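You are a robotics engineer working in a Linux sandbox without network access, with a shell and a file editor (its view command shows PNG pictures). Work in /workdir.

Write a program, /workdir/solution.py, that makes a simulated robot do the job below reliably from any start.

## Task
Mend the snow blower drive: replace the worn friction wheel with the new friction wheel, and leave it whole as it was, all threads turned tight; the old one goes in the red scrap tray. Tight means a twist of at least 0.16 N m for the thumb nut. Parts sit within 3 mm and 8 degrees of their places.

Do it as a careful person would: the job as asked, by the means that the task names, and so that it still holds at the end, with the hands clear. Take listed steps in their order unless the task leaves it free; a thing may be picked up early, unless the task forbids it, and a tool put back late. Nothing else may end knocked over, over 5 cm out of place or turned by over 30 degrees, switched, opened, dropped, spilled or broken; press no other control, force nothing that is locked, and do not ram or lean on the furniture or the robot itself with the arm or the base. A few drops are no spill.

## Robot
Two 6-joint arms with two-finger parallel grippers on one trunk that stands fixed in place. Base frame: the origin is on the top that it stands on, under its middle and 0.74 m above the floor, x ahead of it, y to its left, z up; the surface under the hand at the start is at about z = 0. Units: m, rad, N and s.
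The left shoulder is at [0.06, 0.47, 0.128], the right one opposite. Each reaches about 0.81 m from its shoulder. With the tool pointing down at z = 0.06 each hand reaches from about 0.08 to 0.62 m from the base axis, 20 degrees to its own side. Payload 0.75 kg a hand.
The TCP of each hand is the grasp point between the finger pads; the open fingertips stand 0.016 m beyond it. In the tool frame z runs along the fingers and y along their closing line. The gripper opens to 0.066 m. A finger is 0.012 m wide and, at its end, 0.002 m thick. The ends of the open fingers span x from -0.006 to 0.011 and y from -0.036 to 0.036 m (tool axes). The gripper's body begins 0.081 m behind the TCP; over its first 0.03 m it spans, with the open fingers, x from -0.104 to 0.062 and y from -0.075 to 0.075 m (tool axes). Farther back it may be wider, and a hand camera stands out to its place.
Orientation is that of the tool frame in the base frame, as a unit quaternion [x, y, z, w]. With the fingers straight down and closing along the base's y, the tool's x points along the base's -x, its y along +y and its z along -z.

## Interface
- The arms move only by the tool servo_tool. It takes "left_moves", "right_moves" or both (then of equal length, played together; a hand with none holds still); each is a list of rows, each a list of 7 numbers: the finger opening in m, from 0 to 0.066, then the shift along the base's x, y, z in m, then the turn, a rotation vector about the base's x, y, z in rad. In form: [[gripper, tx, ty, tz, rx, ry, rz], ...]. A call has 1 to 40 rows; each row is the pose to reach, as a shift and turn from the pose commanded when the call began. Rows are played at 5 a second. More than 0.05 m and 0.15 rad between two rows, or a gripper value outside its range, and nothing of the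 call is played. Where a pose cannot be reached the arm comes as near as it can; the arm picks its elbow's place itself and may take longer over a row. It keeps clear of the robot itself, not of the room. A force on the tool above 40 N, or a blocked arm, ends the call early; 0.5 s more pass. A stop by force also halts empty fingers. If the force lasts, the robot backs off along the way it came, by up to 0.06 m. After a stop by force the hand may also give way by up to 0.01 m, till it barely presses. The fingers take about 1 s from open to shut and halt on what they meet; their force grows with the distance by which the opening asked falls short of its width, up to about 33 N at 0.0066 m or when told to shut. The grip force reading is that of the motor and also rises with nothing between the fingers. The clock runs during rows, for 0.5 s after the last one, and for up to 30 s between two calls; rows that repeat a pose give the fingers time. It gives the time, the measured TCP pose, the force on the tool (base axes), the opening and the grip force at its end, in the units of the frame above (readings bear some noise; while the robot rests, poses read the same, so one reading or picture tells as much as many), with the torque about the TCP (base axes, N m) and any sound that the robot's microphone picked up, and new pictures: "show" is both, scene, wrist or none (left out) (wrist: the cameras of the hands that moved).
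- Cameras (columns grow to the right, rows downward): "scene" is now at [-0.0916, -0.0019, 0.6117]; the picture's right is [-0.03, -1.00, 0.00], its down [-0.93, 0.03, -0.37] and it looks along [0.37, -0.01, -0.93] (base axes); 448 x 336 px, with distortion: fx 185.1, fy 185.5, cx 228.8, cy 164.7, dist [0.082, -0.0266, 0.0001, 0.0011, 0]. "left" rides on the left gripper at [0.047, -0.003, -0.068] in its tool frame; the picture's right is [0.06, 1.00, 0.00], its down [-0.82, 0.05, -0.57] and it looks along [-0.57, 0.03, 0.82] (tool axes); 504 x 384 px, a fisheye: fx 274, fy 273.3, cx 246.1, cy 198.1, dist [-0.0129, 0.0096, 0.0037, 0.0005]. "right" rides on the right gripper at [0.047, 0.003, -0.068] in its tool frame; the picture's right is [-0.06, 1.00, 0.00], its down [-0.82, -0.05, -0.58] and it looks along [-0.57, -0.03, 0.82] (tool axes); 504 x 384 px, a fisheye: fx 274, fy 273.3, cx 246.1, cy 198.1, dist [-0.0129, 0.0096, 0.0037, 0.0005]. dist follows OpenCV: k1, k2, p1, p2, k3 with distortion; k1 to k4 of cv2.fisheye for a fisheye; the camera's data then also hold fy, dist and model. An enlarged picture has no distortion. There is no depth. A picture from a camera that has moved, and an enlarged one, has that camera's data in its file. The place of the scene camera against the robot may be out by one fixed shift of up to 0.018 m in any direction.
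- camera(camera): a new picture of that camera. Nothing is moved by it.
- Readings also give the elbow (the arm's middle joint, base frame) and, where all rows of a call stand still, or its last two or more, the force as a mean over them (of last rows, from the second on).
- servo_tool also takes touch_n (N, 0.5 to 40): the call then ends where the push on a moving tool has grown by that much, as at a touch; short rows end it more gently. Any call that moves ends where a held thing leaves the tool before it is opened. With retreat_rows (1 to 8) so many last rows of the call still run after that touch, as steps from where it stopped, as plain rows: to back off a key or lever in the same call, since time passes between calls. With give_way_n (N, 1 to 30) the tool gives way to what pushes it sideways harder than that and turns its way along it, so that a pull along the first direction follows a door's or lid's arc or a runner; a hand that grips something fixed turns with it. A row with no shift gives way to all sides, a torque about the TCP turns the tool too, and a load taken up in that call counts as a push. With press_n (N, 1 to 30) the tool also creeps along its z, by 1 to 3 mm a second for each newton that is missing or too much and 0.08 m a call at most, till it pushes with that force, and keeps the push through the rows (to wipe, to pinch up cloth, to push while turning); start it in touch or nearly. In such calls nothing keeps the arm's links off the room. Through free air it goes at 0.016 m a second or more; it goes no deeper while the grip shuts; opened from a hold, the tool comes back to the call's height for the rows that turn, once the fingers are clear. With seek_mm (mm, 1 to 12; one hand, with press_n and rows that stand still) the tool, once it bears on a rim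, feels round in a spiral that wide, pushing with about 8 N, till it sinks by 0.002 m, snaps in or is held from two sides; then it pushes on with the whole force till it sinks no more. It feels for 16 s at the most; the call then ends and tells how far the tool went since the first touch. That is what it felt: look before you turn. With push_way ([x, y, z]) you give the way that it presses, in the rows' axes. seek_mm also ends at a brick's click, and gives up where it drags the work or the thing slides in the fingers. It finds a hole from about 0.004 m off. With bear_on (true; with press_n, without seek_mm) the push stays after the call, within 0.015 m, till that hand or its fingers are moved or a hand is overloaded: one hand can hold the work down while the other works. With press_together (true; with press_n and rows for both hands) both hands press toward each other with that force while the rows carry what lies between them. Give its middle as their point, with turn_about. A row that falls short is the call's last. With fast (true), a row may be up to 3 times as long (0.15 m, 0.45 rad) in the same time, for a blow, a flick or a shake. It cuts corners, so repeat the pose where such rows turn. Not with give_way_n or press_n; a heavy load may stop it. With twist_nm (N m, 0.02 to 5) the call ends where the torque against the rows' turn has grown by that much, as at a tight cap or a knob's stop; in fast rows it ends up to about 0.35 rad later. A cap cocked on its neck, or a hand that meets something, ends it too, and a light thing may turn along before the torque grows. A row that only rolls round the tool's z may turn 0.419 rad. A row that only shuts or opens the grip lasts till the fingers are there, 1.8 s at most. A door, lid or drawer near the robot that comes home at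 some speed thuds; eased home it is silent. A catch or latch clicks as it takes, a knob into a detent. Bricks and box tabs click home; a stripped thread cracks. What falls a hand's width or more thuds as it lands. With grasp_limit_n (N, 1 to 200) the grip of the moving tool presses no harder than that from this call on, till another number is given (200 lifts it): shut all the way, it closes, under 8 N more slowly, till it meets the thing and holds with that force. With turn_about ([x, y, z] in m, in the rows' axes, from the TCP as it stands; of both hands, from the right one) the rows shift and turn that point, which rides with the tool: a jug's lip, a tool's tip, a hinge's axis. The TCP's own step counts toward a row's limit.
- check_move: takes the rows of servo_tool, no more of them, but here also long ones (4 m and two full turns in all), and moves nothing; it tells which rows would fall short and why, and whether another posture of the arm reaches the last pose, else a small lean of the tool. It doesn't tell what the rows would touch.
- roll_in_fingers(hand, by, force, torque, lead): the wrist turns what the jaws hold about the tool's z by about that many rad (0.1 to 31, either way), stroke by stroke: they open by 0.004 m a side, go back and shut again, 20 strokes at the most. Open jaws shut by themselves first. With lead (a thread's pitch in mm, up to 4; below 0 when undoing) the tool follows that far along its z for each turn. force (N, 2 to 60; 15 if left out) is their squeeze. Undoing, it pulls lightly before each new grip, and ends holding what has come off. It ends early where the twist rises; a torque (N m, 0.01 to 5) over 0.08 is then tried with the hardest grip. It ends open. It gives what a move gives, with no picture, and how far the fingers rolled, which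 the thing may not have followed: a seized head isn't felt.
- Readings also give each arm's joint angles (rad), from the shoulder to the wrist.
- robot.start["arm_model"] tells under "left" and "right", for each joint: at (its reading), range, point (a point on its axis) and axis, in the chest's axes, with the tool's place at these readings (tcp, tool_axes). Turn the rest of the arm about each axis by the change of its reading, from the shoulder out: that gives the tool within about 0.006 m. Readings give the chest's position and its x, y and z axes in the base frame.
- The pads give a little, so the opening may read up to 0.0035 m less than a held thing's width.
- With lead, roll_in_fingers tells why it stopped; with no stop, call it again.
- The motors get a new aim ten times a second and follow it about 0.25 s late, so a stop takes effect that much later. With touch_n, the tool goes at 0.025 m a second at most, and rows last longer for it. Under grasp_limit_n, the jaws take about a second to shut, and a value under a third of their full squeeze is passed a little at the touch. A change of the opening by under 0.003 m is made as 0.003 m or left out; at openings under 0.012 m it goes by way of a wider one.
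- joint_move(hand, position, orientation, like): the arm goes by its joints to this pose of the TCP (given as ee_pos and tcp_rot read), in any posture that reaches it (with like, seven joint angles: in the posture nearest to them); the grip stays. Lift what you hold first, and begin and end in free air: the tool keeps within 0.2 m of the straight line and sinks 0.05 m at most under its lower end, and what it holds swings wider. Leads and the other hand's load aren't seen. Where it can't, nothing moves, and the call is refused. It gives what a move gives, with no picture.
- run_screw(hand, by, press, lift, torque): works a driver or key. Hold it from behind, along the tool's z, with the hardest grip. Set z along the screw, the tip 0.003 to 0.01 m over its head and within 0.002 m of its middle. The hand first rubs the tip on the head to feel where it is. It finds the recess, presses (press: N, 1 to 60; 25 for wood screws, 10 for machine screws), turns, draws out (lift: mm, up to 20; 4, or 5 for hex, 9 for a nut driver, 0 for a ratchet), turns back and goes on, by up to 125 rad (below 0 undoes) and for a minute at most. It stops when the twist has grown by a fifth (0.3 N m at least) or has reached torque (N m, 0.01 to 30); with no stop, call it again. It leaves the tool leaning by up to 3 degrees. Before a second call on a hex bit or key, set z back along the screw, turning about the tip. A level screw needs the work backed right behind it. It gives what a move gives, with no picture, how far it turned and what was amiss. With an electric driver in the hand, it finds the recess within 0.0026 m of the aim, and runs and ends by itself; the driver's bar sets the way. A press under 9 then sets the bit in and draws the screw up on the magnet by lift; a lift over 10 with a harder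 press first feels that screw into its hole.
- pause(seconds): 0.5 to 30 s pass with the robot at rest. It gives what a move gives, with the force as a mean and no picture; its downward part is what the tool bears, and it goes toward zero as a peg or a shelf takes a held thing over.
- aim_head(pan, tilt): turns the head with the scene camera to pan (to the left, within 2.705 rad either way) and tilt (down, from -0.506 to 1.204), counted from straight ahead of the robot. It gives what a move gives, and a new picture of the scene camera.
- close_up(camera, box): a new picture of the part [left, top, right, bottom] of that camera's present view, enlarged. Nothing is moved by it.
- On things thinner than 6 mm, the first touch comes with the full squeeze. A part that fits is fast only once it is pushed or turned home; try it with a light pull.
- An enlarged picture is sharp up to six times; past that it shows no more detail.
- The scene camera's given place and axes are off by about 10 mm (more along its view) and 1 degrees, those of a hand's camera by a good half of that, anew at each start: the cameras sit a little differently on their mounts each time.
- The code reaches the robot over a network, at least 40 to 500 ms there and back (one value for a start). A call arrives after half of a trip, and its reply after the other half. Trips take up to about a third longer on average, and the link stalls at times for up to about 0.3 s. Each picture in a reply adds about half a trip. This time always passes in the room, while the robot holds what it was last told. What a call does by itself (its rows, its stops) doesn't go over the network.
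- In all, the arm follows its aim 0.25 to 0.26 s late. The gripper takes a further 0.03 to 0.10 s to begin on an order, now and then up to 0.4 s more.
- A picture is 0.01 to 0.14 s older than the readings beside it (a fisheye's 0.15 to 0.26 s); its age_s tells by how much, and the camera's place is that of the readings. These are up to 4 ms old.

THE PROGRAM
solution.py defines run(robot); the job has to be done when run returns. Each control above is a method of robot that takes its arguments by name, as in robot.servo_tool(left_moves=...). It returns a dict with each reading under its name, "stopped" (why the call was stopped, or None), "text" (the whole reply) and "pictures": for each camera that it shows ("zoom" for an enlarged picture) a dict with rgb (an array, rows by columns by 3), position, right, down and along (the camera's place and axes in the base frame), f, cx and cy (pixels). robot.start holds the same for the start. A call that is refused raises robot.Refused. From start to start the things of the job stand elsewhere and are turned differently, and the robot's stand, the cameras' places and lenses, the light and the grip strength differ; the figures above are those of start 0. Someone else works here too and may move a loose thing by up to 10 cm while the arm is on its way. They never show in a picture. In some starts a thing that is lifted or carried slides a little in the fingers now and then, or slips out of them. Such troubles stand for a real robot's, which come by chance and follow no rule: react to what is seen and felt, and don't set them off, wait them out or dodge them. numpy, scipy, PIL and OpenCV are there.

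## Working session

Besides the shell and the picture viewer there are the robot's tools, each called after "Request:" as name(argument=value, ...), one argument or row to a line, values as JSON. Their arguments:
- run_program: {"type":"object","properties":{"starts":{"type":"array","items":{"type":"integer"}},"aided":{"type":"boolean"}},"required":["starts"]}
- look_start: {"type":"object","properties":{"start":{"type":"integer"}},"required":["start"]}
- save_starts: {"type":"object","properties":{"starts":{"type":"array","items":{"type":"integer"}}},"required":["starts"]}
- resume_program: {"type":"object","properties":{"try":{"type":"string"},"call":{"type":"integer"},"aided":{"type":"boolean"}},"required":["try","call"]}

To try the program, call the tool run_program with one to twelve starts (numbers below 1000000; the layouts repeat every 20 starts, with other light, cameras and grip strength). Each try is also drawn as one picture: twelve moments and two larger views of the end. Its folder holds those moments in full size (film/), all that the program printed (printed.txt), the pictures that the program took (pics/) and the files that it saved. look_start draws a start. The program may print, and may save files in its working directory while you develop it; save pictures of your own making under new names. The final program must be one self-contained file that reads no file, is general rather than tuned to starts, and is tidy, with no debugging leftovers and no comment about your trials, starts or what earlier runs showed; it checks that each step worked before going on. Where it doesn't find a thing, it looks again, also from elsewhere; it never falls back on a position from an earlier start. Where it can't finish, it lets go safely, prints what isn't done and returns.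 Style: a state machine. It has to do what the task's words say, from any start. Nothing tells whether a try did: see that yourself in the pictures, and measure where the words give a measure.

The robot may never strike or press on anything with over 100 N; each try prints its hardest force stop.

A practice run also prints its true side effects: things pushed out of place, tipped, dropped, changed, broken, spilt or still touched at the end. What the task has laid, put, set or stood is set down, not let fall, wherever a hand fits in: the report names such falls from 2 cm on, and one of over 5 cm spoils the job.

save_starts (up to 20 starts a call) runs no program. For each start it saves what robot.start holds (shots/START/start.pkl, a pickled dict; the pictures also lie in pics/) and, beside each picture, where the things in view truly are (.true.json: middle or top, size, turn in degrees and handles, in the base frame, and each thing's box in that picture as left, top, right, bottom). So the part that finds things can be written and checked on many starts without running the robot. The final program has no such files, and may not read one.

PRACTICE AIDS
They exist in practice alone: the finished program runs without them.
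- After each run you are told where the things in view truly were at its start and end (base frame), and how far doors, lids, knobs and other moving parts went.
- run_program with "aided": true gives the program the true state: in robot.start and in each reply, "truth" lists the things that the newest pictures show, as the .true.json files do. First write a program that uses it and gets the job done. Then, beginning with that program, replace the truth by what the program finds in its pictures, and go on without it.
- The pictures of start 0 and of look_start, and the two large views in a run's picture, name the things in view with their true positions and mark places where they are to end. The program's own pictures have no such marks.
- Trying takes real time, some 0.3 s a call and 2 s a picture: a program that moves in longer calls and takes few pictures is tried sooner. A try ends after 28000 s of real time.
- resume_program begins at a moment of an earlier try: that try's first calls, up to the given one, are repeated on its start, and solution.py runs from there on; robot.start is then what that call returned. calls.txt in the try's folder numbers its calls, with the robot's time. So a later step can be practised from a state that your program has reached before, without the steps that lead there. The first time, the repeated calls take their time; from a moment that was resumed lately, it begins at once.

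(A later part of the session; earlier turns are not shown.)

```bash
cd /workdir; sed -n 400,860p solution.py
```

```text
def wheel_body(inside):
    return [(0, 0, 11.5, 20, 0, 24), (0, 0, 11.5, inside + 0.4, 0, 3), (0, 0, inside, 73, 0, 13.5)]


def nut_shape(rank):
    """The red head on its brass foot; the rank is that of all but the head's rims."""
    return Shape([ring(12.85, 31.6, 'red', 1, 0, FAR, tag='nut', bevel=1),
                  ring(12.85, 19.9, 'red', 1, 0, NEAR, tag='nut', bevel=-1),
                  ring(8, 0.3, 'gold', 1, rank, NEAR, tag='foot', bevel=-1)],
                 [(0, 0, 0, 12.85, 19.9, 32), (0, 0, 0, 8, 0, 20)],
                 [(0, 0, 13, 20, 31, 'red', 1, rank), (0, 0, 8, 0, 20, 'gold', 1, rank)])


BEARING = Shape([ring(16.95, 12, 'blue', 1, tag='bearing'), ring(12.0, 12, 'blue', -1, 1, tag='bearing'),
                 ring(20, 11.5, 'light', 0, 2, FAR)], [(0, 0, 8.7, 19.8, 0, 12)])
NUT, FALLEN_NUT = nut_shape(1), nut_shape(0)
PLATE = Shape([ring(61.5, 3, 'light', 0, tag='plate'),
               *(ring(radius, 15.5, 'light', 0, 2, tag='collar') for radius in (25.6, 21.3)),
               *(ring(4.6, 3, 'light', 0, 1, at=at, tag='hole') for at in STUDS)],
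              [(0, 0, 21, 61.5, 0, 3), (0, 0, 21, 25.6, 0, 15.5)])
WORN = Shape([ring(63.6, 3, 'red', 1, tag='worn'), ring(63.5, 13.4, 'red', 1, 0, NEAR, tag='worn'),
              ring(63.4, 13.4, 'light', -1, 2, FAR), ring(73.9, 13.4, 'light', 0, 2, FAR),
              ring(20, 23.3, 'light', 0, 2, tag='hub'), ring(11.8, 23.3, 'light', 0, 2, tag='hub')], wheel_body(63.6))
NEW = Shape([ring(64, 3, 'gold', 1, tag='new'), ring(64, 13.4, 'gold', 1, 0, NEAR, tag='new'),
             ring(75.2, 10.9, 'light', -1, 0, FAR, tag='tyre'), ring(75.4, 2, 'light', -1, 0, NEAR, tag='tyre'),
             ring(19.75, 23.6, 'light', 0, 2, tag='hub'), ring(12.5, 23.8, 'light', 0, 2, tag='hub'),
             *(ring(4.45, 2.3, 'gold', -1, 1, at=at, tag='hole') for at in STUDS)], wheel_body(64))
PLATE_ON_WORN = Shape([ring(61.5, 3, 'light', 1, tag='plate'), ring(25.6, 15.5, 'light', 0, 2)], PLATE.tubes)
PLATE_ON_NEW = Shape([ring(63.8, 0, 'light', 1, 2, tag='plate'), ring(64, 10.4, 'light', 1, 2, NEAR, tag='plate'),
                      ring(61.4, 2.9, 'gold', -1, 2, tag='rim'), ring(25.6, 15.5, 'light', 0, 2, tag='collar'),
                      ring(19.8, 20.2, 'gold', 1, 1, FAR, tag='hub')], PLATE.tubes)
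SHAFT = Shape([ring(6.95, 119.3, 'light', 0, 2, tag='shaft'),
               *(ring(3, 69.6, 'light', 0, 2, at=at, tag='stud') for at in STUDS)],
              [(0, 0, 0, 8.5, 50, 118), (0, 0, 0, 10.5, 50, 105), (0, 0, 0, 59.6, 44, 50)])
FLANGE = Shape([ring(59.6, 50, 'light', 0, tag='flange')])
SIDES = [np.array(v) for v in ((1, 0, 0), (0, 1, 0), (-1, 0, 0), (0, -1, 0))]
TRAY = Shape([line(95 * (out - along) + z * UP, 95 * (out + along) + z * UP, out, 24, 'red', 1, side=side)
              for out, along in zip(SIDES, SIDES[1:] + SIDES[:1]) for z, side in ((25, FAR), (1, NEAR))])
TRAY_WALL = Shape(tubes=[(0, 0, 85, 125, 0, 25)])
TOPPLED = 76.4 * DEG
NUT_ON_SIDE, NUT_ON_HEAD = pose(turn((0, TOPPLED, 0)), (-0.0253, 0, 0.0078)), pose(turn((0, np.pi, 0)), 0.032 * UP)

FINGER_TIP = [(9.1, 1.6, 15.2), (9.1, 0, 15.2), (-0.5, 0, 14.9)]
FINGER_SIDES = [((16.25, 16.85, -20), FINGER_TIP[0]), (FINGER_TIP[1], FINGER_TIP[2]),
                (FINGER_TIP[2], (-22.4, 6.05, -45))]
FINGER_INSIDE = np.array([3, 12, -15])


def finger_sides(width):
    """For each finger, the straight edges (tool frame, mm) of its outline in the hand's camera, and a point in it."""
    for side in (-1, 1):
        def put(p):
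            return (np.array(p) + (0, width / MM / 2, 0)) * (1, side, 1)
        yield [(put(a), put(b)) for a, b in FINGER_SIDES], put(FINGER_INSIDE)


def finger_planes(width, mount):
    """For each finger, the inward normals (camera frame) of the planes that bound what it hides."""
    for sides, inside in finger_sides(width):
        normals = np.array([unit(np.cross(*carry(inverse(mount), np.array(s) * MM))) for s in sides])
        yield normals * np.sign(normals @ carry(inverse(mount), inside * MM))[:, None]


def finger_shape(width, mount):
    edges = []
    for (sides, _), planes in zip(finger_sides(width), finger_planes(width, mount)):
        for (a, b), inward, count in zip(sides, planes, (25, 6, 25)):
            edges.append(line(a, b, -mount[:3, :3] @ inward, count, 'light', -1))
    return Shape(edges)


def gripper_points(opening):
    """Points (tool frame) on the outside of the open gripper, with some room to spare."""
    fingers = [(x, side * (opening / MM / 2 + y), 15 - up) for side in (-1, 1) for up in range(0, 96, 8)
               for x in np.linspace(-4 - 0.37 * up, 12 + 0.2 * up, 4) for y in (0, 5 + 0.43 * up)]
    body = [(x, y, -78) for x in np.linspace(-108, 66, 13) for y in np.linspace(-78, 78, 12)]
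    body += [(x, y, z) for x in (-112, 70) for y in np.linspace(-78, 78, 12) for z in (-90, -105, -120, -135)]
    camera = [(x, y, -50) for x in (45, 70) for y in (-20, 0, 20)]
    return np.array(fingers + body + camera) * MM


# ---------------------------------------------------------------- an arm with its gripper and camera

OPEN = 0.066
PAD, TIP = np.array([0.0015, 0.0, 0.009]), np.array([0.004, 0.0, 0.0152])
WRIST, ARM, STRETCH, FOLD = 0.2, 0.606, 0.595, 0.19
SWING_IN, SWING_OUT, ROLL, LEAST_BEND = 1.315, 1.1, 2.88, 0.3
HEADINGS = np.arange(-180, 180, 10) * DEG
JOINTS = [0, 1, 3, 4, 5, 6]
FRICTION_BAND = np.array([0.0045, 0.009, 0.007, 0.0025, 0.002, 0.003])
CAMERA_MOUNT = {'left': pose(turn([-0.4895, -0.4618, 1.4596]), [0.0470, -0.0028, -0.0690]),
                'right': pose(turn([-0.4688, -0.4982, 1.5750]), [0.0471, 0.0028, -0.0686])}


class Trouble(Exception):
    """A step did not work."""


def pointing_down(heading, lean=0.0):
    """Tool axes with the camera looking toward `heading`; `lean` swings the fingers that way, too."""
    ch, sh, cl, sl = np.cos(heading), np.sin(heading), np.cos(lean), np.sin(lean)
    return np.array([[-ch * cl, -sh, ch * sl], [-sh * cl, ch, sh * sl], [-sl, 0, -cl]])


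def heading_of(tool):
    return np.arctan2(-tool[0, 1], tool[1, 1])


def lean_to_right(grasp):
    """The lean of the tool that stands a thing upright which has this pose in the fingers."""
    return np.arctan2(-grasp[0, 2], -grasp[2, 2])


def pads_at(point, axes):
    """The tool pose that has the middle of its finger pads at a point."""
    return pose(axes, point - axes @ PAD)


def apart(A, B):
    return norm(difference(A, B) * (1, 1, 1, 0.1, 0.1, 0.1))


class Link:
    """The robot, with its newest readings."""

    def __init__(self, robot):
        self.robot, self.last, self.heard = robot, dict(robot.start), ''

    def call(self, name, **arguments):
        try:
            reply = getattr(self.robot, name)(**arguments)
        except self.robot.Refused as refusal:
            raise Trouble(f'{name} was refused: {refusal}')
        self.last.update(reply)
        self.heard += str(reply.get('heard') or '')
        return reply


class Hand:
    """Poses given to and by a hand are true ones: the motors' readings plus the error that its camera has seen."""

    def __init__(self, link, side):
        self.link, self.side = link, side
        model, chest = link.last['arm_model'][side], np.array(link.last['chest position'])
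        self.zero = np.array(model['at'])[JOINTS]
        self.hinges = np.array(model['point'])[JOINTS] + chest
        self.axes = unit(np.array(model['axis'])[JOINTS])
        self.tool_at_zero = pose(Rotation.from_matrix(np.array(model['tool_axes']).T).as_matrix(),
                                 model['tcp'] + chest)
        self.shoulder = self.hinges[1]
        self.mount = CAMERA_MOUNT[side]
        self.error, self.known_errors = np.zeros(6), []
        self.friction, self.sag, self.axis = np.zeros(6), np.zeros(3), UP
        self.opening = OPEN
        self.held = None

    # readings

    def read(self, name):
        return np.array(self.link.last[f'{self.side}_{name}'])

    @property
    def joints(self):
        return self.read('joint angles')[JOINTS]

    @property
    def reading(self):
        return pose(Rotation.from_quat(self.read('tcp_rot')).as_matrix(), self.read('ee_pos'))

    @property
    def tool(self):
        return displaced(self.reading, self.error)

    @property
    def height(self):
        return self.tool[2, 3]

    @property
    def underside(self):
        return (self.tool @ self.held.grasp)[2, 3]

    @property
    def twist(self):
        """The torque with which what is held resists a clockwise turn."""
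        return -self.read('torque') @ self.reading[:3, 2]

    @property
    def width(self):
        return float(self.read('width'))

    # reach

    def azimuth(self, tool):
        wrist = carry(tool, (0, 0, -WRIST)) - self.shoulder
        return np.arctan2(wrist[1], wrist[0])

    def roll(self, tool):
        return wrap(heading_of(tool) - self.azimuth(tool))

    def spare(self, *tools):
        """How far (m) these tool poses lie inside the arm's reach."""
        margins = []
        for tool in tools:
            wrist = carry(tool, (0, 0, -WRIST)) - self.error[:3] - self.shoulder
            wrist += np.cross(self.error[3:], WRIST * tool[:3, 2])
            inward, radius = np.arctan2(wrist[1], wrist[0]) * -np.sign(self.shoulder[1]), norm(wrist[:2])
            slope = np.arctan2(wrist[2], radius) - np.arccos(min(1, norm(wrist) / ARM))
            bend = np.arccos(np.r_[np.cos(slope) * unit(wrist[:2]), np.sin(slope)] @ tool[:3, 2])
            margins += [STRETCH - norm(wrist), radius - FOLD, norm(tool[:2, 3] - self.shoulder[:2]) - 0.85 * FOLD,
                        (SWING_IN - inward) * radius, (SWING_OUT + inward) * radius,
                        ROLL - abs(self.roll(tool) - self.error[5]), (bend - LEAST_BEND) * WRIST]
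        return min(margins)

    def eased(self, tool, about=None):
        """The tool pose, tilted as little as it takes about a point (the pads) to bring it into reach."""
        about = carry(tool, PAD) if about is None else about
        for angle in np.arange(0, 45) * DEG:
            tilts = [turn([angle * np.cos(a), angle * np.sin(a), 0]) for a in np.arange(0, 360, 15) * DEG]
            best = max((pose(tilt, about - tilt @ about) @ tool for tilt in tilts), key=self.spare)
            if self.spare(best) >= 0:
                return best
        raise Trouble(f'the {self.side} hand cannot reach {tool[:3, 3].round(2)}')

    def jacobian(self):
        T, axes, hinges = np.eye(4), [], []
        for axis, hinge, angle in zip(self.axes, self.hinges, self.joints - self.zero):
            axes.append(T[:3, :3] @ axis)
            hinges.append(carry(T, hinge))
            rot = turn(axis * angle)
            T = T @ pose(rot, hinge - rot @ hinge)
        return np.vstack([np.cross(axes, (T @ self.tool_at_zero)[:3, 3] - hinges).T, np.transpose(axes)])

    # moving

    def servo(self, rows, **options):
        before = self.joints
        reply = self.link.call('servo_tool', **{f'{self.side}_moves': np.asarray(rows, float).tolist()}, **options)
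        change = self.joints - before
        self.friction = np.where(np.abs(change) > 0.003, np.sign(change), self.friction)
        if self.held and (self.width < self.held.width - 0.005 or 'left the tool' in (reply['stopped'] or '')):
            part, self.held, self.opening = self.held, None, self.held.opening
            part.lose(self.tool @ part.grasp)
            raise Trouble(f'the {part.name} slipped out of the fingers')
        return reply

    def path(self, target, step):
        """Shifts and turns that lead straight to a tool pose, with the wrist rolling the way it can."""
        start = self.reading
        goal = pose(turn(-self.error[3:]) @ target[:3, :3], target[:3, 3] - self.error[:3])
        swings = [rotvec(T[:3, :3] @ pointing_down(heading_of(T)).T) for T in (start, goal)]
        twist = self.roll(goal) - self.roll(start) + self.azimuth(goal) - self.azimuth(start)
        shift = goal[:3, 3] - start[:3, 3]
        count = int(max(1, np.ceil(norm(shift) / step), np.ceil((abs(twist) + norm(swings[1] - swings[0])) / 0.135)))
        return [np.r_[shift * s, rotvec(turn(swings[0] * (1 - s) + swings[1] * s)
                                        @ pointing_down(heading_of(start) + twist * s) @ start[:3, :3].T)]
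                for s in np.arange(1, count + 1) / count]

    def move(self, target, step=0.025, exact=False, **options):
        """Goes straight toward a tool pose. `exact` first takes up the joints' friction, for fine moves."""
        path, leg = self.path(target, step), max(int(0.1 / step), 4 if self.held else 8)
        for _ in range(len(path) // leg):
            if len(path) > leg + 2:
                reply = self.servo([[self.opening, *way] for way in path[:leg]], **options)
                if reply['stopped']:
                    return reply
                path = self.path(target, step)
        before, friction = self.joints, self.friction
        if exact:
            J = self.jacobian()
            wanted = np.linalg.solve(J.T @ J + 1e-6 * np.eye(6), J.T @ path[-1])
            extra = FRICTION_BAND * (np.sign(wanted) - friction) * np.clip(np.abs(wanted) / 0.0015 - 0.4, 0, 1)
            path = [way + J @ extra * min(1, (k + 1) / 4) for k, way in enumerate(path + path[-1:] * 3)]
            path = path[:max(4, len(path) - 3)]
        reply = self.servo([[self.opening, *way] for way in (path + path[-1:])[:40]], **options)
        if exact:
            self.friction = np.clip(friction + (wanted + extra - (self.joints - before)) / FRICTION_BAND, -1, 1)
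        return reply

    def go(self, target, near=0.003, step=0.025):
        """Moves to a tool pose and corrects until it is there, level errors counting most."""
        for _ in range(5):
            reply = self.move(target, step, exact=True)
            if reply['stopped']:
                raise Trouble(f'the {self.side} hand was stopped on its way: {reply["stopped"]}')
            miss = norm(difference(target, self.tool) * (1, 1, 0.5, 0.05, 0.05, 0.05))
            if miss < near:
                break
        if miss > near + 0.006:
            raise Trouble(f'the {self.side} hand does not get to {target[:3, 3].round(2)}')

    def rise(self, height, step=0.01):
        """Lifts the tool straight up to at least this height, as far as the arm reaches."""
        if self.height < height:
            target = self.eased(moved(self.tool, UP * (height + 0.004 - self.height)))
            for _ in range(4):
                if self.height < height:
                    self.move(target, step, exact=True)

    def miss(self, target):
        """The level shift that brings the pads, or the underside of what they hold, over its place at a tool pose."""
        point = self.held.grasp[:3, 3] if self.held else PAD
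        return (carry(target, point) - carry(self.tool, point)) * (1, 1, 0)

    def sink(self, target, depth, **options):
        """One step down, steering toward a tool pose. The wrist sticks and jumps in small moves, so it is left
        to run on the way it goes, and the shoulder alone steers sideways."""
        start, miss, friction = self.reading[:3, 3], self.miss(target), self.friction[0]
        sideways = np.cross(UP, start - self.hinges[0])
        swing = miss @ sideways / (sideways @ sideways)
        slack = FRICTION_BAND[0] * (np.sign(swing) - friction) * (abs(swing) > 0.0006)
        steer, count = np.r_[miss + slack * sideways, (swing + slack) * UP], int(np.clip(depth / 0.004 + 1, 3, 39))
        rows = [[self.opening, *steer * min(1, k / 2) - np.r_[UP, 0, 0, 0] * depth * min(1, k / count)]
                for k in range(1, count + 2)]
        reply = self.servo(rows, **options)
        swung = (self.reading[:3, 3] - start) @ sideways / (sideways @ sideways)
        self.friction[0] = np.clip(friction + (swing + slack - swung) / FRICTION_BAND[0], -1, 1)
        return reply

    def approach(self, target):
        """Comes straight down to a tool pose in steps that grow shorter, without ever backing up."""
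        for _ in range(12):
            left = self.height - target[2, 3]
            if left < 0.0015:
                break
            if self.sink(target, max(0.0025, 0.45 * left))['stopped']:
                raise Trouble(f'the {self.side} hand was stopped on its way down')

    def lower(self, target, force=4.0):
        """Goes down toward a tool pose until the tool bears on something; gives whether it does."""
        for attempt in range(8):
            before = self.height
            if before < target[2, 3] + 0.002:
                return False
            self.sink(self.tool if attempt else target, max(0.005, before - target[2, 3]), touch_n=force)
            if attempt and before - self.height < 0.0012:
                break
        return True

    def wobble(self):
        """Bears down lightly and feels round in a small spiral, so that what is held slides off a chamfer."""
        down = [self.opening, 0, 0, -0.004, 0, 0, 0]
        spiral = [0.003 * min(1, k / 8) * np.exp(1j * k * np.pi / 4) for k in range(1, 17)]
        self.servo([down] * 2 + [[self.opening, at.real, at.imag, *down[3:]] for at in spiral] + [down] * 2)

    def ease_off(self):
        """Takes back the aim until the tool barely presses."""
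        for _ in range(4):
            push = self.read('wrist_force')[2]
            if push > 6:
                self.shift(UP * min(0.012, push / 2500))

    def shift(self, way, **options):
        return self.servo([[self.opening, *way, 0, 0, 0]] * 2, **options)

    def grip(self, opening, rest=2):
        self.opening = min(opening, OPEN)
        self.servo([[self.opening, 0, 0, 0, 0, 0, 0]] * rest)

    def spin(self, angle, first=(), step=0.4, same_axis=False, **options):
        """Plays the rows `first`, then rolls the wrist (anticlockwise from above)."""
        rows = [np.array(row, float) for row in first] or [np.r_[self.opening, np.zeros(6)]]
        start, self.opening = rows[-1], rows[-1][0]
        if not same_axis:
            self.axis = turn(start[4:]) @ unit(self.sag - self.reading[:3, 2])
        for share in np.linspace(0, 1, int(abs(angle) / step) + 2)[1:]:
            rows.append(np.r_[start[:4], rotvec(turn(self.axis * angle * share) @ turn(start[4:]))])
        return self.servo(rows + rows[-1:], **options)

    def spin_true(self, angle):
        """Rolls the wrist in free air and learns from its wobble how far the tool hangs off its aim."""
        before = -self.reading[:3, 2]
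        self.spin(angle)
        wobble = -self.reading[:3, 2] - before
        self.sag += np.linalg.lstsq(turn(before * angle) - np.eye(3), wobble, rcond=1e-3)[0]
        self.sag *= min(1, 0.05 / (norm(self.sag) + 1e-9))

    def pull(self, force=8.0):
        """Tries what the fingers hold with a light pull; gives whether it came away."""
        start = self.height
        for _ in range(3):
            reply = self.servo([[self.opening, 0, 0, 0.004 * k, 0, 0, 0] for k in range(1, 6)], touch_n=force)
            if self.height > start + 0.008 or reply['stopped'] and self.height < start + 0.0035:
                break
        return self.height > start + 0.006

    def hold(self, part, place):
        """Takes in that the fingers have shut on a part, which centres it and squares it to their pads."""
        grasp = inverse(self.tool) @ place
        centre, axis = carry(grasp, part.grip * UP), grasp[:3, 2]
        part.grasp = pose(onto(axis, axis * (1, 0, 1)), centre * (1, 0, 1)) @ pose(None, -centre) @ grasp
        self.held, part.state, part.missed = part, 'held', []

    def putting(self, place, heading, period=None):
        """The tool pose that sets what is held upright at a place, turned by whole periods toward a heading."""
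        yaw = wrap(heading - heading_of(place @ inverse(self.held.grasp)))
        yaw -= wrap(yaw, period) if period else 0
        return place @ flat((0, 0, 0), yaw) @ inverse(self.held.grasp)

    # seeing

    def look(self):
        view = View(self.link.call('camera', camera=self.side)['pictures'][self.side])
        view.reading = view.place @ inverse(CAMERA_MOUNT[self.side])
        view.reading[:3, 3] = self.reading[:3, 3]
        view.tool = displaced(view.reading, self.error)
        view.place = view.tool @ self.mount
        view.fingers = list(finger_planes(self.width, self.mount))
        return view

    def load(self, view):
        """The shape and pose of what the hand held, if anything, when it took a picture."""
        return [(self.held.shape, view.tool @ self.held.grasp)] if self.held else []

    def calibrate(self):
        """Finds how the camera sits on the hand from the outline of the fingers; gives whether it did."""
        views, shapes = [], []
        for opening in (0.03, OPEN):
            self.grip(opening, rest=4)
            view = self.look()
            view.place, view.fingers = self.mount, None
            views.append(view)
            shapes.append(finger_shape(self.width, self.mount))
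        fit = Fit(views, shapes, np.eye(4), [0.004, 0.004, 0.007, 0.008, 0.008, 0.008], self.mount, slack=0.011)
        if fit.share() > 0.6:
            self.mount = inverse(fit.pose) @ self.mount
        return fit.share() > 0.6

    def correct(self, view, seen, true):
        """Takes in that a thing which truly has one pose was seen at another."""
        tool = true @ inverse(seen) @ view.tool
        self.error = difference(tool, view.reading)
        view.tool, view.place = tool, tool @ self.mount

    def remember(self):
        self.known_errors.insert(0, (self.tool, self.error))

    def recall(self, target):
        """Takes up the error that was measured nearest to a tool pose, turned with the shoulder."""
        if self.known_errors:
            tool, error = min(self.known_errors, key=lambda known: apart(target, known[0]))
            self.error = (error.reshape(2, 3) @ turn(UP * (self.azimuth(tool) - self.azimuth(target)))).ravel()

    def knows(self, target):
        return any(apart(target, tool) < 0.03 for tool, _ in self.known_errors)


# ---------------------------------------------------------------- the table, as the scene camera shows it

CELL = 0.005
GRID = np.stack(np.meshgrid(np.arange(-0.1, 0.7, CELL), np.arange(-0.75, 0.75, CELL), [0.0]), -1)[:, :, 0]


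def cell(points):
    index = np.round((points[..., :2] - GRID[0, 0, :2]) / CELL).astype(int)[..., ::-1]
    return tuple(np.clip(index, 0, np.array(GRID.shape[:2]) - 1).T)


def distance_to(mask):
    return cv2.distanceTransform((~mask).astype(np.uint8), cv2.DIST_L2, 5) * CELL
```

View /workdir/runs/056_start101/film.png

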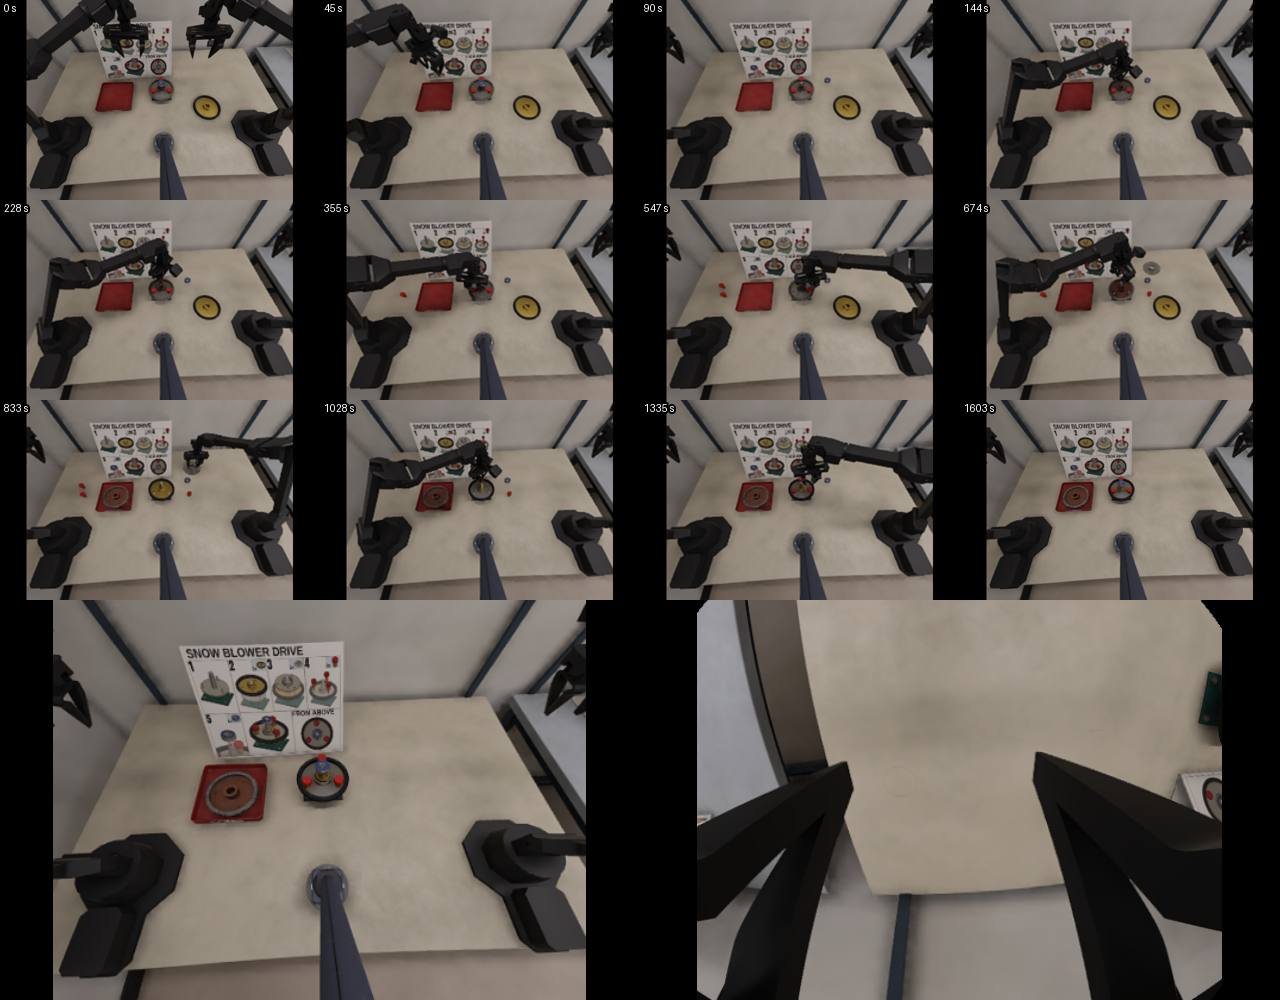

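```bash
cd /workdir; cp solution.py dev/final_v3.py; sed -n 860,1400p solution.py
```

```text
def clutter(view):
    """Which cells of the table show anything but a plain surface."""
    image = np.log(cv2.GaussianBlur(view.rgb.astype(np.float32), (0, 0), 0.8) + 20)
    slope = np.hypot(cv2.Sobel(image, -1, 1, 0), cv2.Sobel(image, -1, 0, 1)).max(-1) / 8
    uv = view.project(GRID).astype(np.float32)
    return cv2.remap(slope, uv[..., 0], uv[..., 1], cv2.INTER_LINEAR, borderValue=1) > 0.035


def covered(view, at, radius, height):
    """Which cells of the table an upright cylinder hides."""
    eye = view.place[:3, 3]
    return np.any([norm((GRID + (eye - GRID) * z / eye[2] - at)[..., :2]) < radius
                   for z in np.linspace(0, height, 6)], axis=0)


def level(T, z):
    return flat((T[0, 3], T[1, 3], z), yaw_of(T))


def around(step):
    """Level offsets to try, each with no turn: none, then two rings."""
    rings = [(radius, a) for radius, count in ((1, 6), (2, 9)) for a in np.arange(count) * 2 * np.pi / count]
    return [(step * radius * np.array([np.cos(a), np.sin(a), 0]), 0.0) for radius, a in [(0, 0)] + rings]


# ---------------------------------------------------------------- what is known of the things

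CLEAR = 0.135
STROKE = 50 * DEG
PITCH, THREAD = 1.25 * MM, 7.5 * MM
# Room round a parked part, from ample to scant: to low things, to tall things and to the limit of the arm's reach.
MARGINS = ((0.035, 0.125, 0.04), (0.03, 0.1, 0.025), (0.025, 0.08, 0.01))


class Part:
    """`state` is fitted (on the drive, `raised` above its seat), held, lying (upright on the table), astray (any
    other way), lost or scrapped. Lengths are given in mm: `width` is where the fingers take it, `grip` the height
    of their pads on it, `seat` its place on the drive. `refuge` lists a place off the drive that has room for it,
    `missed` the headings at which the fingers have gone for it in vain."""

    def __init__(self, name, shape, radius, width, grip, seat):
        self.name, self.shape = name, shape
        self.loose = FALLEN_NUT if shape is NUT else shape.without('hole')
        self.radius, self.width, self.grip = radius * MM, width * MM, grip * MM
        self.seat = np.array(seat) * MM
        self.opening = min(OPEN, self.width + 0.018)
        self.holes = 'hole' in shape.edges['tag']
        self.least = 0.55 if shape is PLATE else 0.7
        self.step = self.radius / 20 + 0.002
        self.gripper = gripper_points(self.opening)
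        self.state, self.pose, self.grasp, self.refuge, self.missed = 'fitted', None, None, [], []
        self.raised, self.tight, self.seen, self.counted = 0.0, False, False, False

    def middle(self, place):
        return carry(place, self.grip * UP)

    def likeness(self, fit):
        """How well a fit bears the part out; a scrap of outline is not enough. The plate's steel rim can melt into
        the table, so its collar counts too."""
        least = 60 if self.radius > 0.05 else 32
        return np.mean([fit.share(tag, least) for tag in ((None, 'collar') if self.shape is PLATE else (None,))])

    def tool(self, place, heading, lean=0.0):
        """The tool pose that holds the part where it is at `place`, with the pads flat on its sides."""
        axes, axis = pointing_down(heading, lean), place[:3, 2]
        closing = axes[:, 1]
        return pads_at(self.middle(place), onto(closing, closing - axis * (closing @ axis)) @ axes)

    def lose(self, place):
        """Takes in that the part is no longer known to be as it was; `place` is where to look first."""
        self.state, self.pose = 'lost', place
        self.raised, self.tight, self.seen, self.counted = 0.0, False, False, False


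class Bench:
    """Where the things are, how to find them and how a hand gets to them."""

    def __init__(self, robot):
        self.link = Link(robot)
        self.hands = [Hand(self.link, side) for side in ('right', 'left')]
        self.bearing = Part('bearing', BEARING, 20, 39, 7, (0, 0, 105))
        self.nuts = [Part('thumb nut', NUT, 14, 25.4, 26, (*at, 56)) for at in STUDS]
        self.plate = Part('clamp plate', PLATE, 62, 51.5, 11.5, (0, 0, 53))
        self.worn = Part('worn wheel', WORN, 76, 39.2, 16, (0, 0, 50))
        self.new = Part('new wheel', NEW, 76, 39.2, 16, (0, 0, 50))
        self.new.state = 'lying'
        self.parts = [self.bearing, *self.nuts, self.plate, self.worn, self.new]
        self.scene_shift = np.zeros(3)
        self.drive = self.tray = self.room = None
        self.busy = None

    # the drive

    def seat(self, part):
        return self.drive @ flat(part.seat + part.raised * UP)

    def drive_shape(self, without=None):
        shape = SHAFT
        if self.worn.state != 'fitted' and self.new.state != 'fitted':
            shape = shape + FLANGE
        hidden = ('hole', 'worn', 'new', 'hub') if self.plate.state == 'fitted' else ('hole',)
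        clamped = PLATE_ON_WORN if self.worn.state == 'fitted' else PLATE_ON_NEW
        for part in self.parts:
            if part.state == 'fitted' and part is not without:
                own = clamped if part is self.plate else part.shape.without(*hidden)
                shape = shape + own.shifted(*(part.seat + part.raised * UP) / MM)
        return shape

    def sight_drive(self, hand, view=None):
        """Learns the hand's error from how its camera sees the drive; gives the picture."""
        view = view or hand.look()
        fit = best_fit(Fit(view, self.drive_shape(), self.drive, slack * np.array([0.6, 0.6, 0.6, 3, 3, 3]),
                           pose(None, view.tool[:3, 3]), slack, hand.load(view)) for slack in (0.005, 0.012))
        if fit.share() < 0.55:
            raise Trouble('the drive does not look as it should')
        hand.correct(view, fit.pose, self.drive)
        hand.remember()
        return view

    def confirm(self, part, view):
        """Checks in a picture that a thumb nut or the bearing sits on the drive as it is thought to."""
        seat = self.seat(part)
        fit = Fit(view, part.shape, seat, [0.0007, 0.0007, 0.003, 0.01, 0.01, 0.01], slack=0.004,
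                  others=[(self.drive_shape(without=part), self.drive)])
        if fit.share() < 0.5 or norm((fit.pose - seat)[:3, 3]) > 0.004:
            part.lose(seat)
            raise Trouble(f'the {part.name} does not sit as it should')

    def meet_drive(self, hand):
        """A hand's first look at the drive, whose place only the scene camera has given so far."""
        view, shape = self.look_at(hand, self.drive[:3, 3] + 0.09 * UP, 0.1), self.drive_shape()
        found = search(view, shape, self.drive, 0.06, 0.003, np.arange(-10, 11, 5) * DEG)
        fit = max((Fit(view, shape, T, [0.01, 0.01, 0.01, 0.05, 0.05, 0.08], slack=0.01) for _, T in found),
                  key=Fit.share)
        if fit.share() < 0.55 or fit.share('nut') < 0.5:
            raise Trouble('the hand camera does not find the drive')
        if not any(other.known_errors for other in self.hands):
            self.scene_shift = (fit.pose @ flat(0.15 * UP) - self.drive)[:3, 3] * (1, 1, 0)
            self.drive = moved(self.drive, self.scene_shift)
        hand.correct(view, fit.pose, self.drive)
        hand.remember()

    def level_on(self, hand, view, seen, z):
        """Learns the hand's tilt and height from a thing that stands level at z; gives the thing's pose."""
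        tilt, tcp = onto(seen[:3, 2], UP), view.tool[:3, 3]
        place = level(pose(tilt, tcp - tilt @ tcp) @ seen, z)
        hand.correct(view, seen, place)
        return place

    # the scene camera

    def scene(self):
        view = View(self.link.call('camera', camera='scene')['pictures']['scene'])
        view.place = moved(view.place, self.scene_shift)
        return view

    def scan(self, shape, step, yaws, least, what):
        """Finds a thing anywhere on the table; turns the head if it is not seen."""
        for pan in (0.0, -0.6, 0.6):
            if abs(self.link.last['head pan, tilt'][0] - pan) > 0.1:
                self.link.call('aim_head', pan=pan, tilt=1.2)
            view = self.scene()
            score, T = search(view, shape, flat((0.25, pan / 2, 0)), 0.45, step, yaws, 1)[0]
            if score > least:
                return level(Fit(view, shape, T, [0.01, 0.01, 1e-4, 1e-4, 1e-4, 0.1], slack=0.008).pose, 0)
        raise Trouble(f'the {what} is not to be seen')

    def scan_tray(self):
        self.tray = self.scan(TRAY, 0.01, np.arange(0, 90, 10) * DEG, 0.6, 'scrap tray')

    def map_room(self):
        """How far each cell of the table is from its edge or any thing, and from things that may be tall."""
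        view = self.scene()
        marks = clutter(view) & ~covered(view, self.new.pose[:3, 3], 0.1, 0.02)
        known = covered(view, self.tray[:3, 3], 0.145, 0.025) | covered(view, self.drive[:3, 3], 0.095, 0.1)
        dense = cv2.blur((marks & ~known).astype(np.float32), (9, 9)) > 0.35
        dense = distance_to(distance_to(dense) > 0.04) > 0.04
        _, patches = cv2.connectedComponents((distance_to(marks) > 0.012).astype(np.uint8))
        table = patches == np.argmax(np.bincount(patches[(patches > 0) & (norm(GRID - self.drive[:3, 3]) < 0.3)]))
        ahead = [patches[cell(hand.shoulder * (1, 1.04, 1) + (x, 0, 0))] for hand in self.hands for x in (0.2, 0.26)]
        table |= np.isin(patches, ahead) & (patches > 0)
        self.room = distance_to(~table) + 0.012, distance_to(dense)

    def free_spots(self, hand, part, margins=MARGINS):
        """Yields the places at which a hand can put a part down: roomy ones first, from the drive outward."""
        low, tall = self.room
        away = norm(GRID - self.drive[:3, 3])
        for to_low, to_tall, to_limit in margins:
            free = (low > part.radius + to_low) & (tall > to_tall) & (away > max(0.17, part.radius + 0.13))
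            for other in self.parts:
                if other.state == 'lying' and other is not part:
                    free &= norm((GRID - other.pose[:3, 3])[..., :2]) > part.radius + other.radius + to_low + 0.005
            for point in GRID[free][np.argsort(away[free])]:
                tool = part.tool(flat(point), 0)
                if hand.spare(tool, moved(tool, CLEAR * UP)) > to_limit:
                    yield flat(point)

    def free_spot(self, hand, part, margins=MARGINS):
        return list(islice(self.free_spots(hand, part, margins), 1))

    # getting about

    def use(self, hand):
        """Makes way for a hand; with None, leaves both at rest."""
        if self.busy not in (None, hand):
            self.rest(self.busy)
        self.busy = hand

    def rest(self, hand, ahead=0.0):
        hand.rise(0.17)
        hand.move(pose(pointing_down(0), hand.shoulder * (1, 1, 0) + (0.22 + ahead, 0, 0.29)))

    def travel(self, hand, target, near=0.004):
        """Goes to a tool pose, or as near to its tilt as the arm reaches, by way of a safe height."""
        self.use(hand)
        safe = CLEAR + (max(0.016, norm(hand.held.grasp[:3, 3])) if hand.held else 0.016)
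        way = difference(target, hand.tool)
        far = norm(way[:2]) > 0.03 or norm(way[3:]) > 0.3
        if far:
            hand.rise(safe)
            hand.recall(target)
            if target[2, 3] < safe - 0.01:
                hand.go(hand.eased(moved(target, UP * (safe - target[2, 3]))), near=0.02)
        hand.go(hand.eased(target), near)

    def look_at(self, hand, point, distance, heading=None):
        """A picture taken with the fingers pointing at a point from a distance above it."""
        tool = pose(None, point + distance * UP)
        tool[:3, :3] = pointing_down(hand.azimuth(tool) if heading is None else heading)
        hand.opening = OPEN
        self.travel(hand, hand.eased(tool @ pose(None, (0.2 * distance, 0, 0)), about=point), near=0.01)
        return hand.look()

    def crowding(self, tool):
        """How near the gripper's long side comes to things that may be tall, from 0 to 1."""
        gap = min(self.room[1][cell(carry(tool, (-0.104, y, -0.08)))] for y in (-0.07, 0.07))
        return max(0, 1 - gap / 0.06)

    def strain(self, hand, part, tool, lift=0.04):
        """How awkward a tool pose at a part is, with what the gripper would meet there and what would block its
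        camera's view; infinite out of reach or under the drive."""
        spare = hand.spare(tool, moved(tool, lift * UP))
        if spare < 0:
            return np.inf
        cost = abs(hand.roll(tool)) + 60 * max(0, 0.03 - spare) + 4 * self.crowding(tool)
        if part.state == 'astray' or tool[2, 3] < 0.05:
            things = [(self.drive_shape(without=part), self.drive), (TRAY_WALL, self.tray),
                      *((other.shape, other.pose) for other in self.parts
                        if other.state == 'lying' and other is not part)]
            met = [shape.hides(carry(inverse(T) @ tool, part.gripper), 10 * UP).sum() for shape, T in things]
            cost += np.inf if met[0] > 3 and tool[2, 3] < 0.05 else 0.5 * sum(met)
            pads, eye = carry(inverse(self.drive) @ tool, np.array([PAD, hand.mount[:3, 3]]))
            cost += 3 * things[0][0].hides(pads[None], eye + 0.025 * UP).sum()
            cost += 2 * np.maximum(0, np.cos(heading_of(tool) - np.array(part.missed))).sum()
            cost += 0.2 * np.clip(1 - self.room[1][cell(carry(tool, part.gripper))] / 0.035, 0, 1).sum()
        return cost

    def effort(self, hand, part, place, heading, lean):
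        """How awkward it is for a hand to hold a part at a place in this way; infinite if it cannot."""
        tool, offset = part.tool(place, heading, lean), (place - self.drive)[:2, 3]
        on_drive = place[2, 3] > 0.03
        if on_drive and part in self.nuts and abs(wrap(heading - np.arctan2(*offset[::-1]), np.pi)) > STROKE:
            return np.inf
        if on_drive and part.holes and abs(wrap(heading - yaw_of(place), THIRD)) > 30 * DEG:
            return np.inf
        return self.strain(hand, part, tool, CLEAR - place[2, 3] if on_drive else 0.04)

    def plan(self, part, start, ends, hands=None):
        """Picks the hand and the least lean that take a part from its place to one of `ends(hand)`.
        Gives the hand, the end and its tool poses at both."""
        choices = [(hand, end) for hand in hands or self.hands for end in ends(hand)]
        for size in np.arange(0, 36, 3) * DEG:
            options = []
            for (hand, end), lean in ((choice, lean) for choice in choices for lean in {size, -size}):
                locked = part.holes and end[2, 3] > 0.03
                later = HEADINGS + (yaw_of(end) - yaw_of(start)) * locked
                first, second = (np.array([self.effort(hand, part, place, heading, lean) for heading in choice])
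                                 for place, choice in ((start, HEADINGS), (end, later)))
                a, b = [np.argmin(first + second)] * 2 if locked else (np.argmin(first), np.argmin(second))
                if np.isfinite(first[a] + second[b]):
                    options.append((first[a] + second[b] + 4 * norm((end - start)[:2, 3]), hand, end,
                                    part.tool(start, HEADINGS[a], lean), part.tool(end, later[b], lean)))
            if options:
                return min(options, key=lambda option: option[0])[1:]
        if part.state == 'lying':
            part.state = 'astray'
        raise Trouble(f'no hand can move the {part.name} from where it is')

    # loose parts

    def spot(self, hand, part, view):
        """The fit of a part that stands at or near its last place in a hand's picture, if it is there."""
        shape, tilt = part.shape.without('hole'), 0.03 if part.radius > 0.05 else 0.008
        spread = [0.006, 0.006, 0.003, tilt, tilt, 0.02]
        others = [other.pose for other in self.parts if other.state == 'lying' and other is not part]
        hiding = [(self.drive_shape(), self.drive), *hand.load(view)]
        fits = [Fit(view, shape, part.pose, spread, others=hiding)]
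        if part.likeness(fits[0]) < 0.75:
            fits += [Fit(view, shape, T, spread, others=hiding)
                     for _, T in search(view, shape, part.pose, 0.13, part.step, count=5)]
        fits = [fit for fit in fits if all(norm((fit.pose - T)[:2, 3]) > 0.02 for T in others)]
        fit = max(fits, key=lambda fit: part.likeness(fit) - norm((fit.pose - part.pose)[:2, 3]), default=None)
        if fit is None or part.likeness(fit) < part.least:
            return None
        if part.holes:
            fit = Fit(view, part.shape, turn_to_holes(view, part.shape, fit.pose), spread, slack=0.002, others=hiding)
        return fit

    def see(self, hand, part, view=None):
        """Finds a loose part with a hand's camera and takes the hand's tilt from it; gives whether it did."""
        view = view or hand.look()
        fit = self.spot(hand, part, view)
        if fit:
            part.pose = self.level_on(hand, view, fit.pose, part.pose[2, 3])
        return fit is not None

    def see_tray(self, hand):
        """Finds the tray with a hand's camera; gives the picture."""
        for _ in range(2):
            view = self.look_at(hand, self.tray[:3, 3], 0.17)
            found = search(view, TRAY, self.tray, 0.12, 0.006, np.arange(-20, 21, 5) * DEG)
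            fit = max((Fit(view, TRAY, T, [0.01, 0.01, 0.004, 0.03, 0.03, 0.08]) for _, T in found), key=Fit.share)
            if fit.share() > 0.6:
                self.tray = self.level_on(hand, view, fit.pose, 0)
                hand.remember()
                return view
            self.rest(hand)
            self.scan_tray()
        raise Trouble('the hand camera does not find the scrap tray')

    def see_held(self, hand):
        """Measures how the part lies in the fingers; gives the picture."""
        part, view = hand.held, hand.look()
        if part.holes and not part.seen:
            part.grasp = inverse(view.tool) @ turn_to_holes(view, part.shape, view.tool @ part.grasp)
        fit = best_fit(Fit(view, part.shape, view.tool @ part.grasp, slack * np.array([0.6, 0.2, 0.5, 4, 12, 6]),
                           view.tool @ pose(None, PAD), slack) for slack in (0.003, 0.009))
        if fit.share() < 0.45:
            raise Trouble(f'the {part.name} does not lie in the fingers as it should')
        part.grasp = inverse(view.tool) @ fit.pose
        return view


# ---------------------------------------------------------------- handling the parts

NUT_OPEN, ASTRIDE_SHAFT = 0.035, 0.026
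TIGHT = 0.4
TRAY_FLOOR, STUD_TOP, HUB_TOP, SHAFT_TOP, BEARING_TOP = 0.004, 0.07, 0.074, 0.1195, 0.012


class Fitter(Bench):
    """Takes parts off the drive and puts them on."""

    def close_in(self, hand, part, tool):
        """Brings the open fingers down to a tool pose at a part on the drive, looking on the way."""
        for height in (CLEAR + 0.02, max(tool[2, 3] + 0.022, 0.112)):
            self.travel(hand, moved(tool, UP * (height - tool[2, 3])))
            view = self.sight_drive(hand)
        if not part.holes and part is not self.worn:
            self.confirm(part, view)
        hand.approach(tool)

    def clasp(self, hand, part, place):
        """Shuts the fingers on a part that stands at `place`."""
        hand.grip(0.0)
        if abs(hand.width - part.width) > 0.004:
            hand.grip(part.opening)
            part.lose(place)
            raise Trouble(f'the fingers did not close on the {part.name}')
        hand.hold(part, place)

    def release(self, hand, state, opening=None):
        """Takes the push off the part that was set down, and lets go of it."""
        part = hand.held
        hand.shift(0.002 * UP)
        hand.held, part.state = None, state
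        hand.grip(opening or part.opening)

    def lift_off(self, part, hand, tool):
        """Draws a part up off the shaft."""
        hand.opening = part.opening
        self.close_in(hand, part, tool)
        self.clasp(hand, part, self.seat(part))
        part.raised, part.seen = 0.0, False
        for height in (hand.underside + 0.025, CLEAR):
            hand.rise(hand.height + height - hand.underside, step=0.006)
        self.see_held(hand)

    def lift_clear(self, hand):
        """Lifts a part that was just grasped a little, drawing it out first if it lies under the drive's rim."""
        part = hand.held
        outward = (part.middle(part.pose) - self.drive[:3, 3]) * (1, 1, 0)
        overlap = part.radius + self.new.radius + 0.008 - norm(outward)
        if overlap > 0 and hand.height < 0.05:
            hand.move(moved(hand.tool, overlap * unit(outward) + 0.006 * UP), step=0.006, exact=True)
        hand.rise(hand.height + 0.03, step=0.008)

    def set_down(self, hand, place, heading):
        """Lowers the held part until it stands at a place, and lets go; gives False if the place is taken."""
        part = hand.held
        self.travel(hand, moved(hand.putting(place, heading), 0.05 * UP))
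        view = self.see_held(hand)
        for other in self.parts:
            if other.state == 'lying' and norm((other.pose - place)[:2, 3]) < 0.13 + part.radius + other.radius:
                fit = self.spot(hand, other, view)
                if fit and norm((fit.pose - other.pose)[:2, 3]) > 0.02:
                    other.pose, other.seen = level(fit.pose, other.pose[2, 3]), False
                    if norm((other.pose - place)[:2, 3]) < part.radius + other.radius + 0.03:
                        return False
        target = hand.putting(place, heading)
        hand.go(hand.eased(moved(target, 0.035 * UP)))
        hand.approach(moved(target, 0.016 * UP))
        if not hand.lower(moved(target, -0.02 * UP)) or hand.height > target[2, 3] + 0.014:
            raise Trouble(f'the {part.name} does not come to stand where it should')
        hand.error[2] -= hand.underside - place[2, 3]
        hand.remember()
        part.pose = level(hand.tool @ part.grasp, place[2, 3])
        self.release(hand, 'lying')
        hand.rise(hand.height + 0.05)
        if not self.see(hand, part):
            part.lose(part.pose)
            raise Trouble(f'the {part.name} does not stand where it was put')
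        return True

    def park(self, hand):
        """Puts the held part down at a free place on the table."""
        part = hand.held
        for _ in range(3):
            for place in self.free_spot(hand, part):
                heading = min(HEADINGS, key=lambda heading: self.strain(hand, part, hand.putting(place, heading)))
                if self.set_down(hand, place, heading):
                    return
        raise Trouble(f'there is no room for the {part.name}')

    def fetch(self, part, ends, hands=None):
        """Picks a part up from the table so that it can be brought to one of `ends(hand)`.
        Gives the hand, the end and the tool's heading there."""
        for _ in range(6):
            planned = part.pose
            hand, end, tool, goal = self.plan(part, planned, ends, hands)
            above = moved(goal, UP * (CLEAR - end[2, 3]))
            if part.holes and part.seen and end[2, 3] > 0.03 and not hand.knows(above):
                hand.opening = OPEN
                self.travel(hand, above)
                self.sight_drive(hand)
            first, hand.opening = not part.seen, OPEN
            part.lose(planned)
            self.travel(hand, moved(tool, 0.06 * UP))
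            if not self.see(hand, part):
                part.missed.append(heading_of(tool))
                raise Trouble(f'the {part.name} is not where it was')
            change, part.state, part.seen = difference(part.pose, planned), 'lying', True
            if norm(change[:2]) < 0.015 and not (part.holes and (first or abs(wrap(change[5], THIRD)) > 8 * DEG)):
                break
        else:
            raise Trouble(f'the {part.name} does not stay in its place')
        part.missed.append(heading_of(tool))
        hand.opening, aimed = part.opening, part.pose
        hand.go(pads_at(part.middle(aimed) + 0.025 * UP, tool[:3, :3]))
        if not self.see(hand, part) or norm((part.pose - aimed)[:2, 3]) > 0.008:
            raise Trouble(f'the {part.name} has moved')
        hand.approach(pads_at(part.middle(part.pose), tool[:3, :3]))
        self.clasp(hand, part, part.pose)
        part.refuge = part.refuge or [part.pose]
        self.lift_clear(hand)
        self.see_held(hand)
        return hand, end, heading_of(goal)

    def take(self, part, ends, hands=None):
        """Takes a part from the table or the drive; gives the same as `fetch`."""
        if part.state == 'lying':
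            return self.fetch(part, ends, hands)
        hand, end, tool, goal = self.plan(part, self.seat(part), ends, hands)
        self.lift_off(part, hand, tool)
        return hand, end, heading_of(goal)

    def take_off(self, part):
        """Takes a part off the shaft and puts it down, where there is ample room if a hand has that."""
        ample = any(self.free_spot(hand, part, MARGINS[:1]) for hand in self.hands)
        self.park(self.take(part, lambda hand: self.free_spot(hand, part, MARGINS[:1] if ample else MARGINS))[0])

    def scrap(self, part):
        """Sets a part down in the middle of the scrap tray."""
        def ends(hand):
            return [level(self.tray, TRAY_FLOOR)]

        hand = self.plan(part, self.seat(part) if part.state == 'fitted' else part.pose, ends)[0]
        self.see_tray(hand)
        part.refuge = ends(hand)
        hand, end, heading = self.take(part, ends, [hand])
        if not self.set_down(hand, end, heading):
            raise Trouble('something lies in the tray')
        self.check_scrapped(hand, part)

    def check_scrapped(self, hand, part):
        if not self.see(hand, part, self.see_tray(hand)) or norm((part.pose - self.tray)[:2, 3]) > 0.025:
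            part.lose(part.pose)
            raise Trouble(f'the {part.name} does not lie in the tray')
        part.state = 'scrapped'

    def hover(self, hand, place, heading, height):
        """The tool pose that has the held part upright over a place, with its underside at a height."""
        return hand.putting(moved(place, UP * (height - place[2, 3])), heading, THIRD if hand.held.holes else None)

    def take_aim(self, hand):
        """A look at the held part and, unless that hides it, at the drive."""
        view = self.see_held(hand)
        if not hand.held.holes:
            self.sight_drive(hand, view)

    def bring_over(self, hand, place, heading):
        self.travel(hand, self.hover(hand, place, heading, CLEAR))
        self.take_aim(hand)

    def feel_in(self, hand, place, heading, rim, floor, tries):
        """Lowers the held part at a place until its underside gets well past the height `rim`, toward `floor`.
        If it bears on the rim, it is lifted and tried at the next offset."""
        for shift, yaw in tries:
            aimed = moved(place, shift) @ flat((0, 0, 0), yaw)
            hand.go(self.hover(hand, aimed, heading, rim + 0.02))
            hand.approach(self.hover(hand, aimed, heading, rim + 0.012))
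            self.take_aim(hand)
            hand.approach(self.hover(hand, aimed, heading, rim + 0.003))
            target = self.hover(hand, aimed, heading, floor - 0.004)
            hand.lower(target)
            for _ in range(2):
                if hand.underside > floor + 0.003:
                    hand.wobble()
                    hand.lower(target)
            if floor - 0.0035 < hand.underside < (rim + floor) / 2 or hand.underside < floor and floor > 0.08:
                return
            hand.rise(self.hover(hand, aimed, heading, rim + 0.01)[2, 3])
            self.see_held(hand)
        raise Trouble(f'the {hand.held.name} does not go on')

    def mount_disc(self, part):
        """Brings a wheel or the plate down over the shaft and the studs."""
        seats = [self.drive @ flat(part.seat, k * THIRD) for k in range(3)]
        hand, seat, heading = self.take(part, lambda hand: seats)
```

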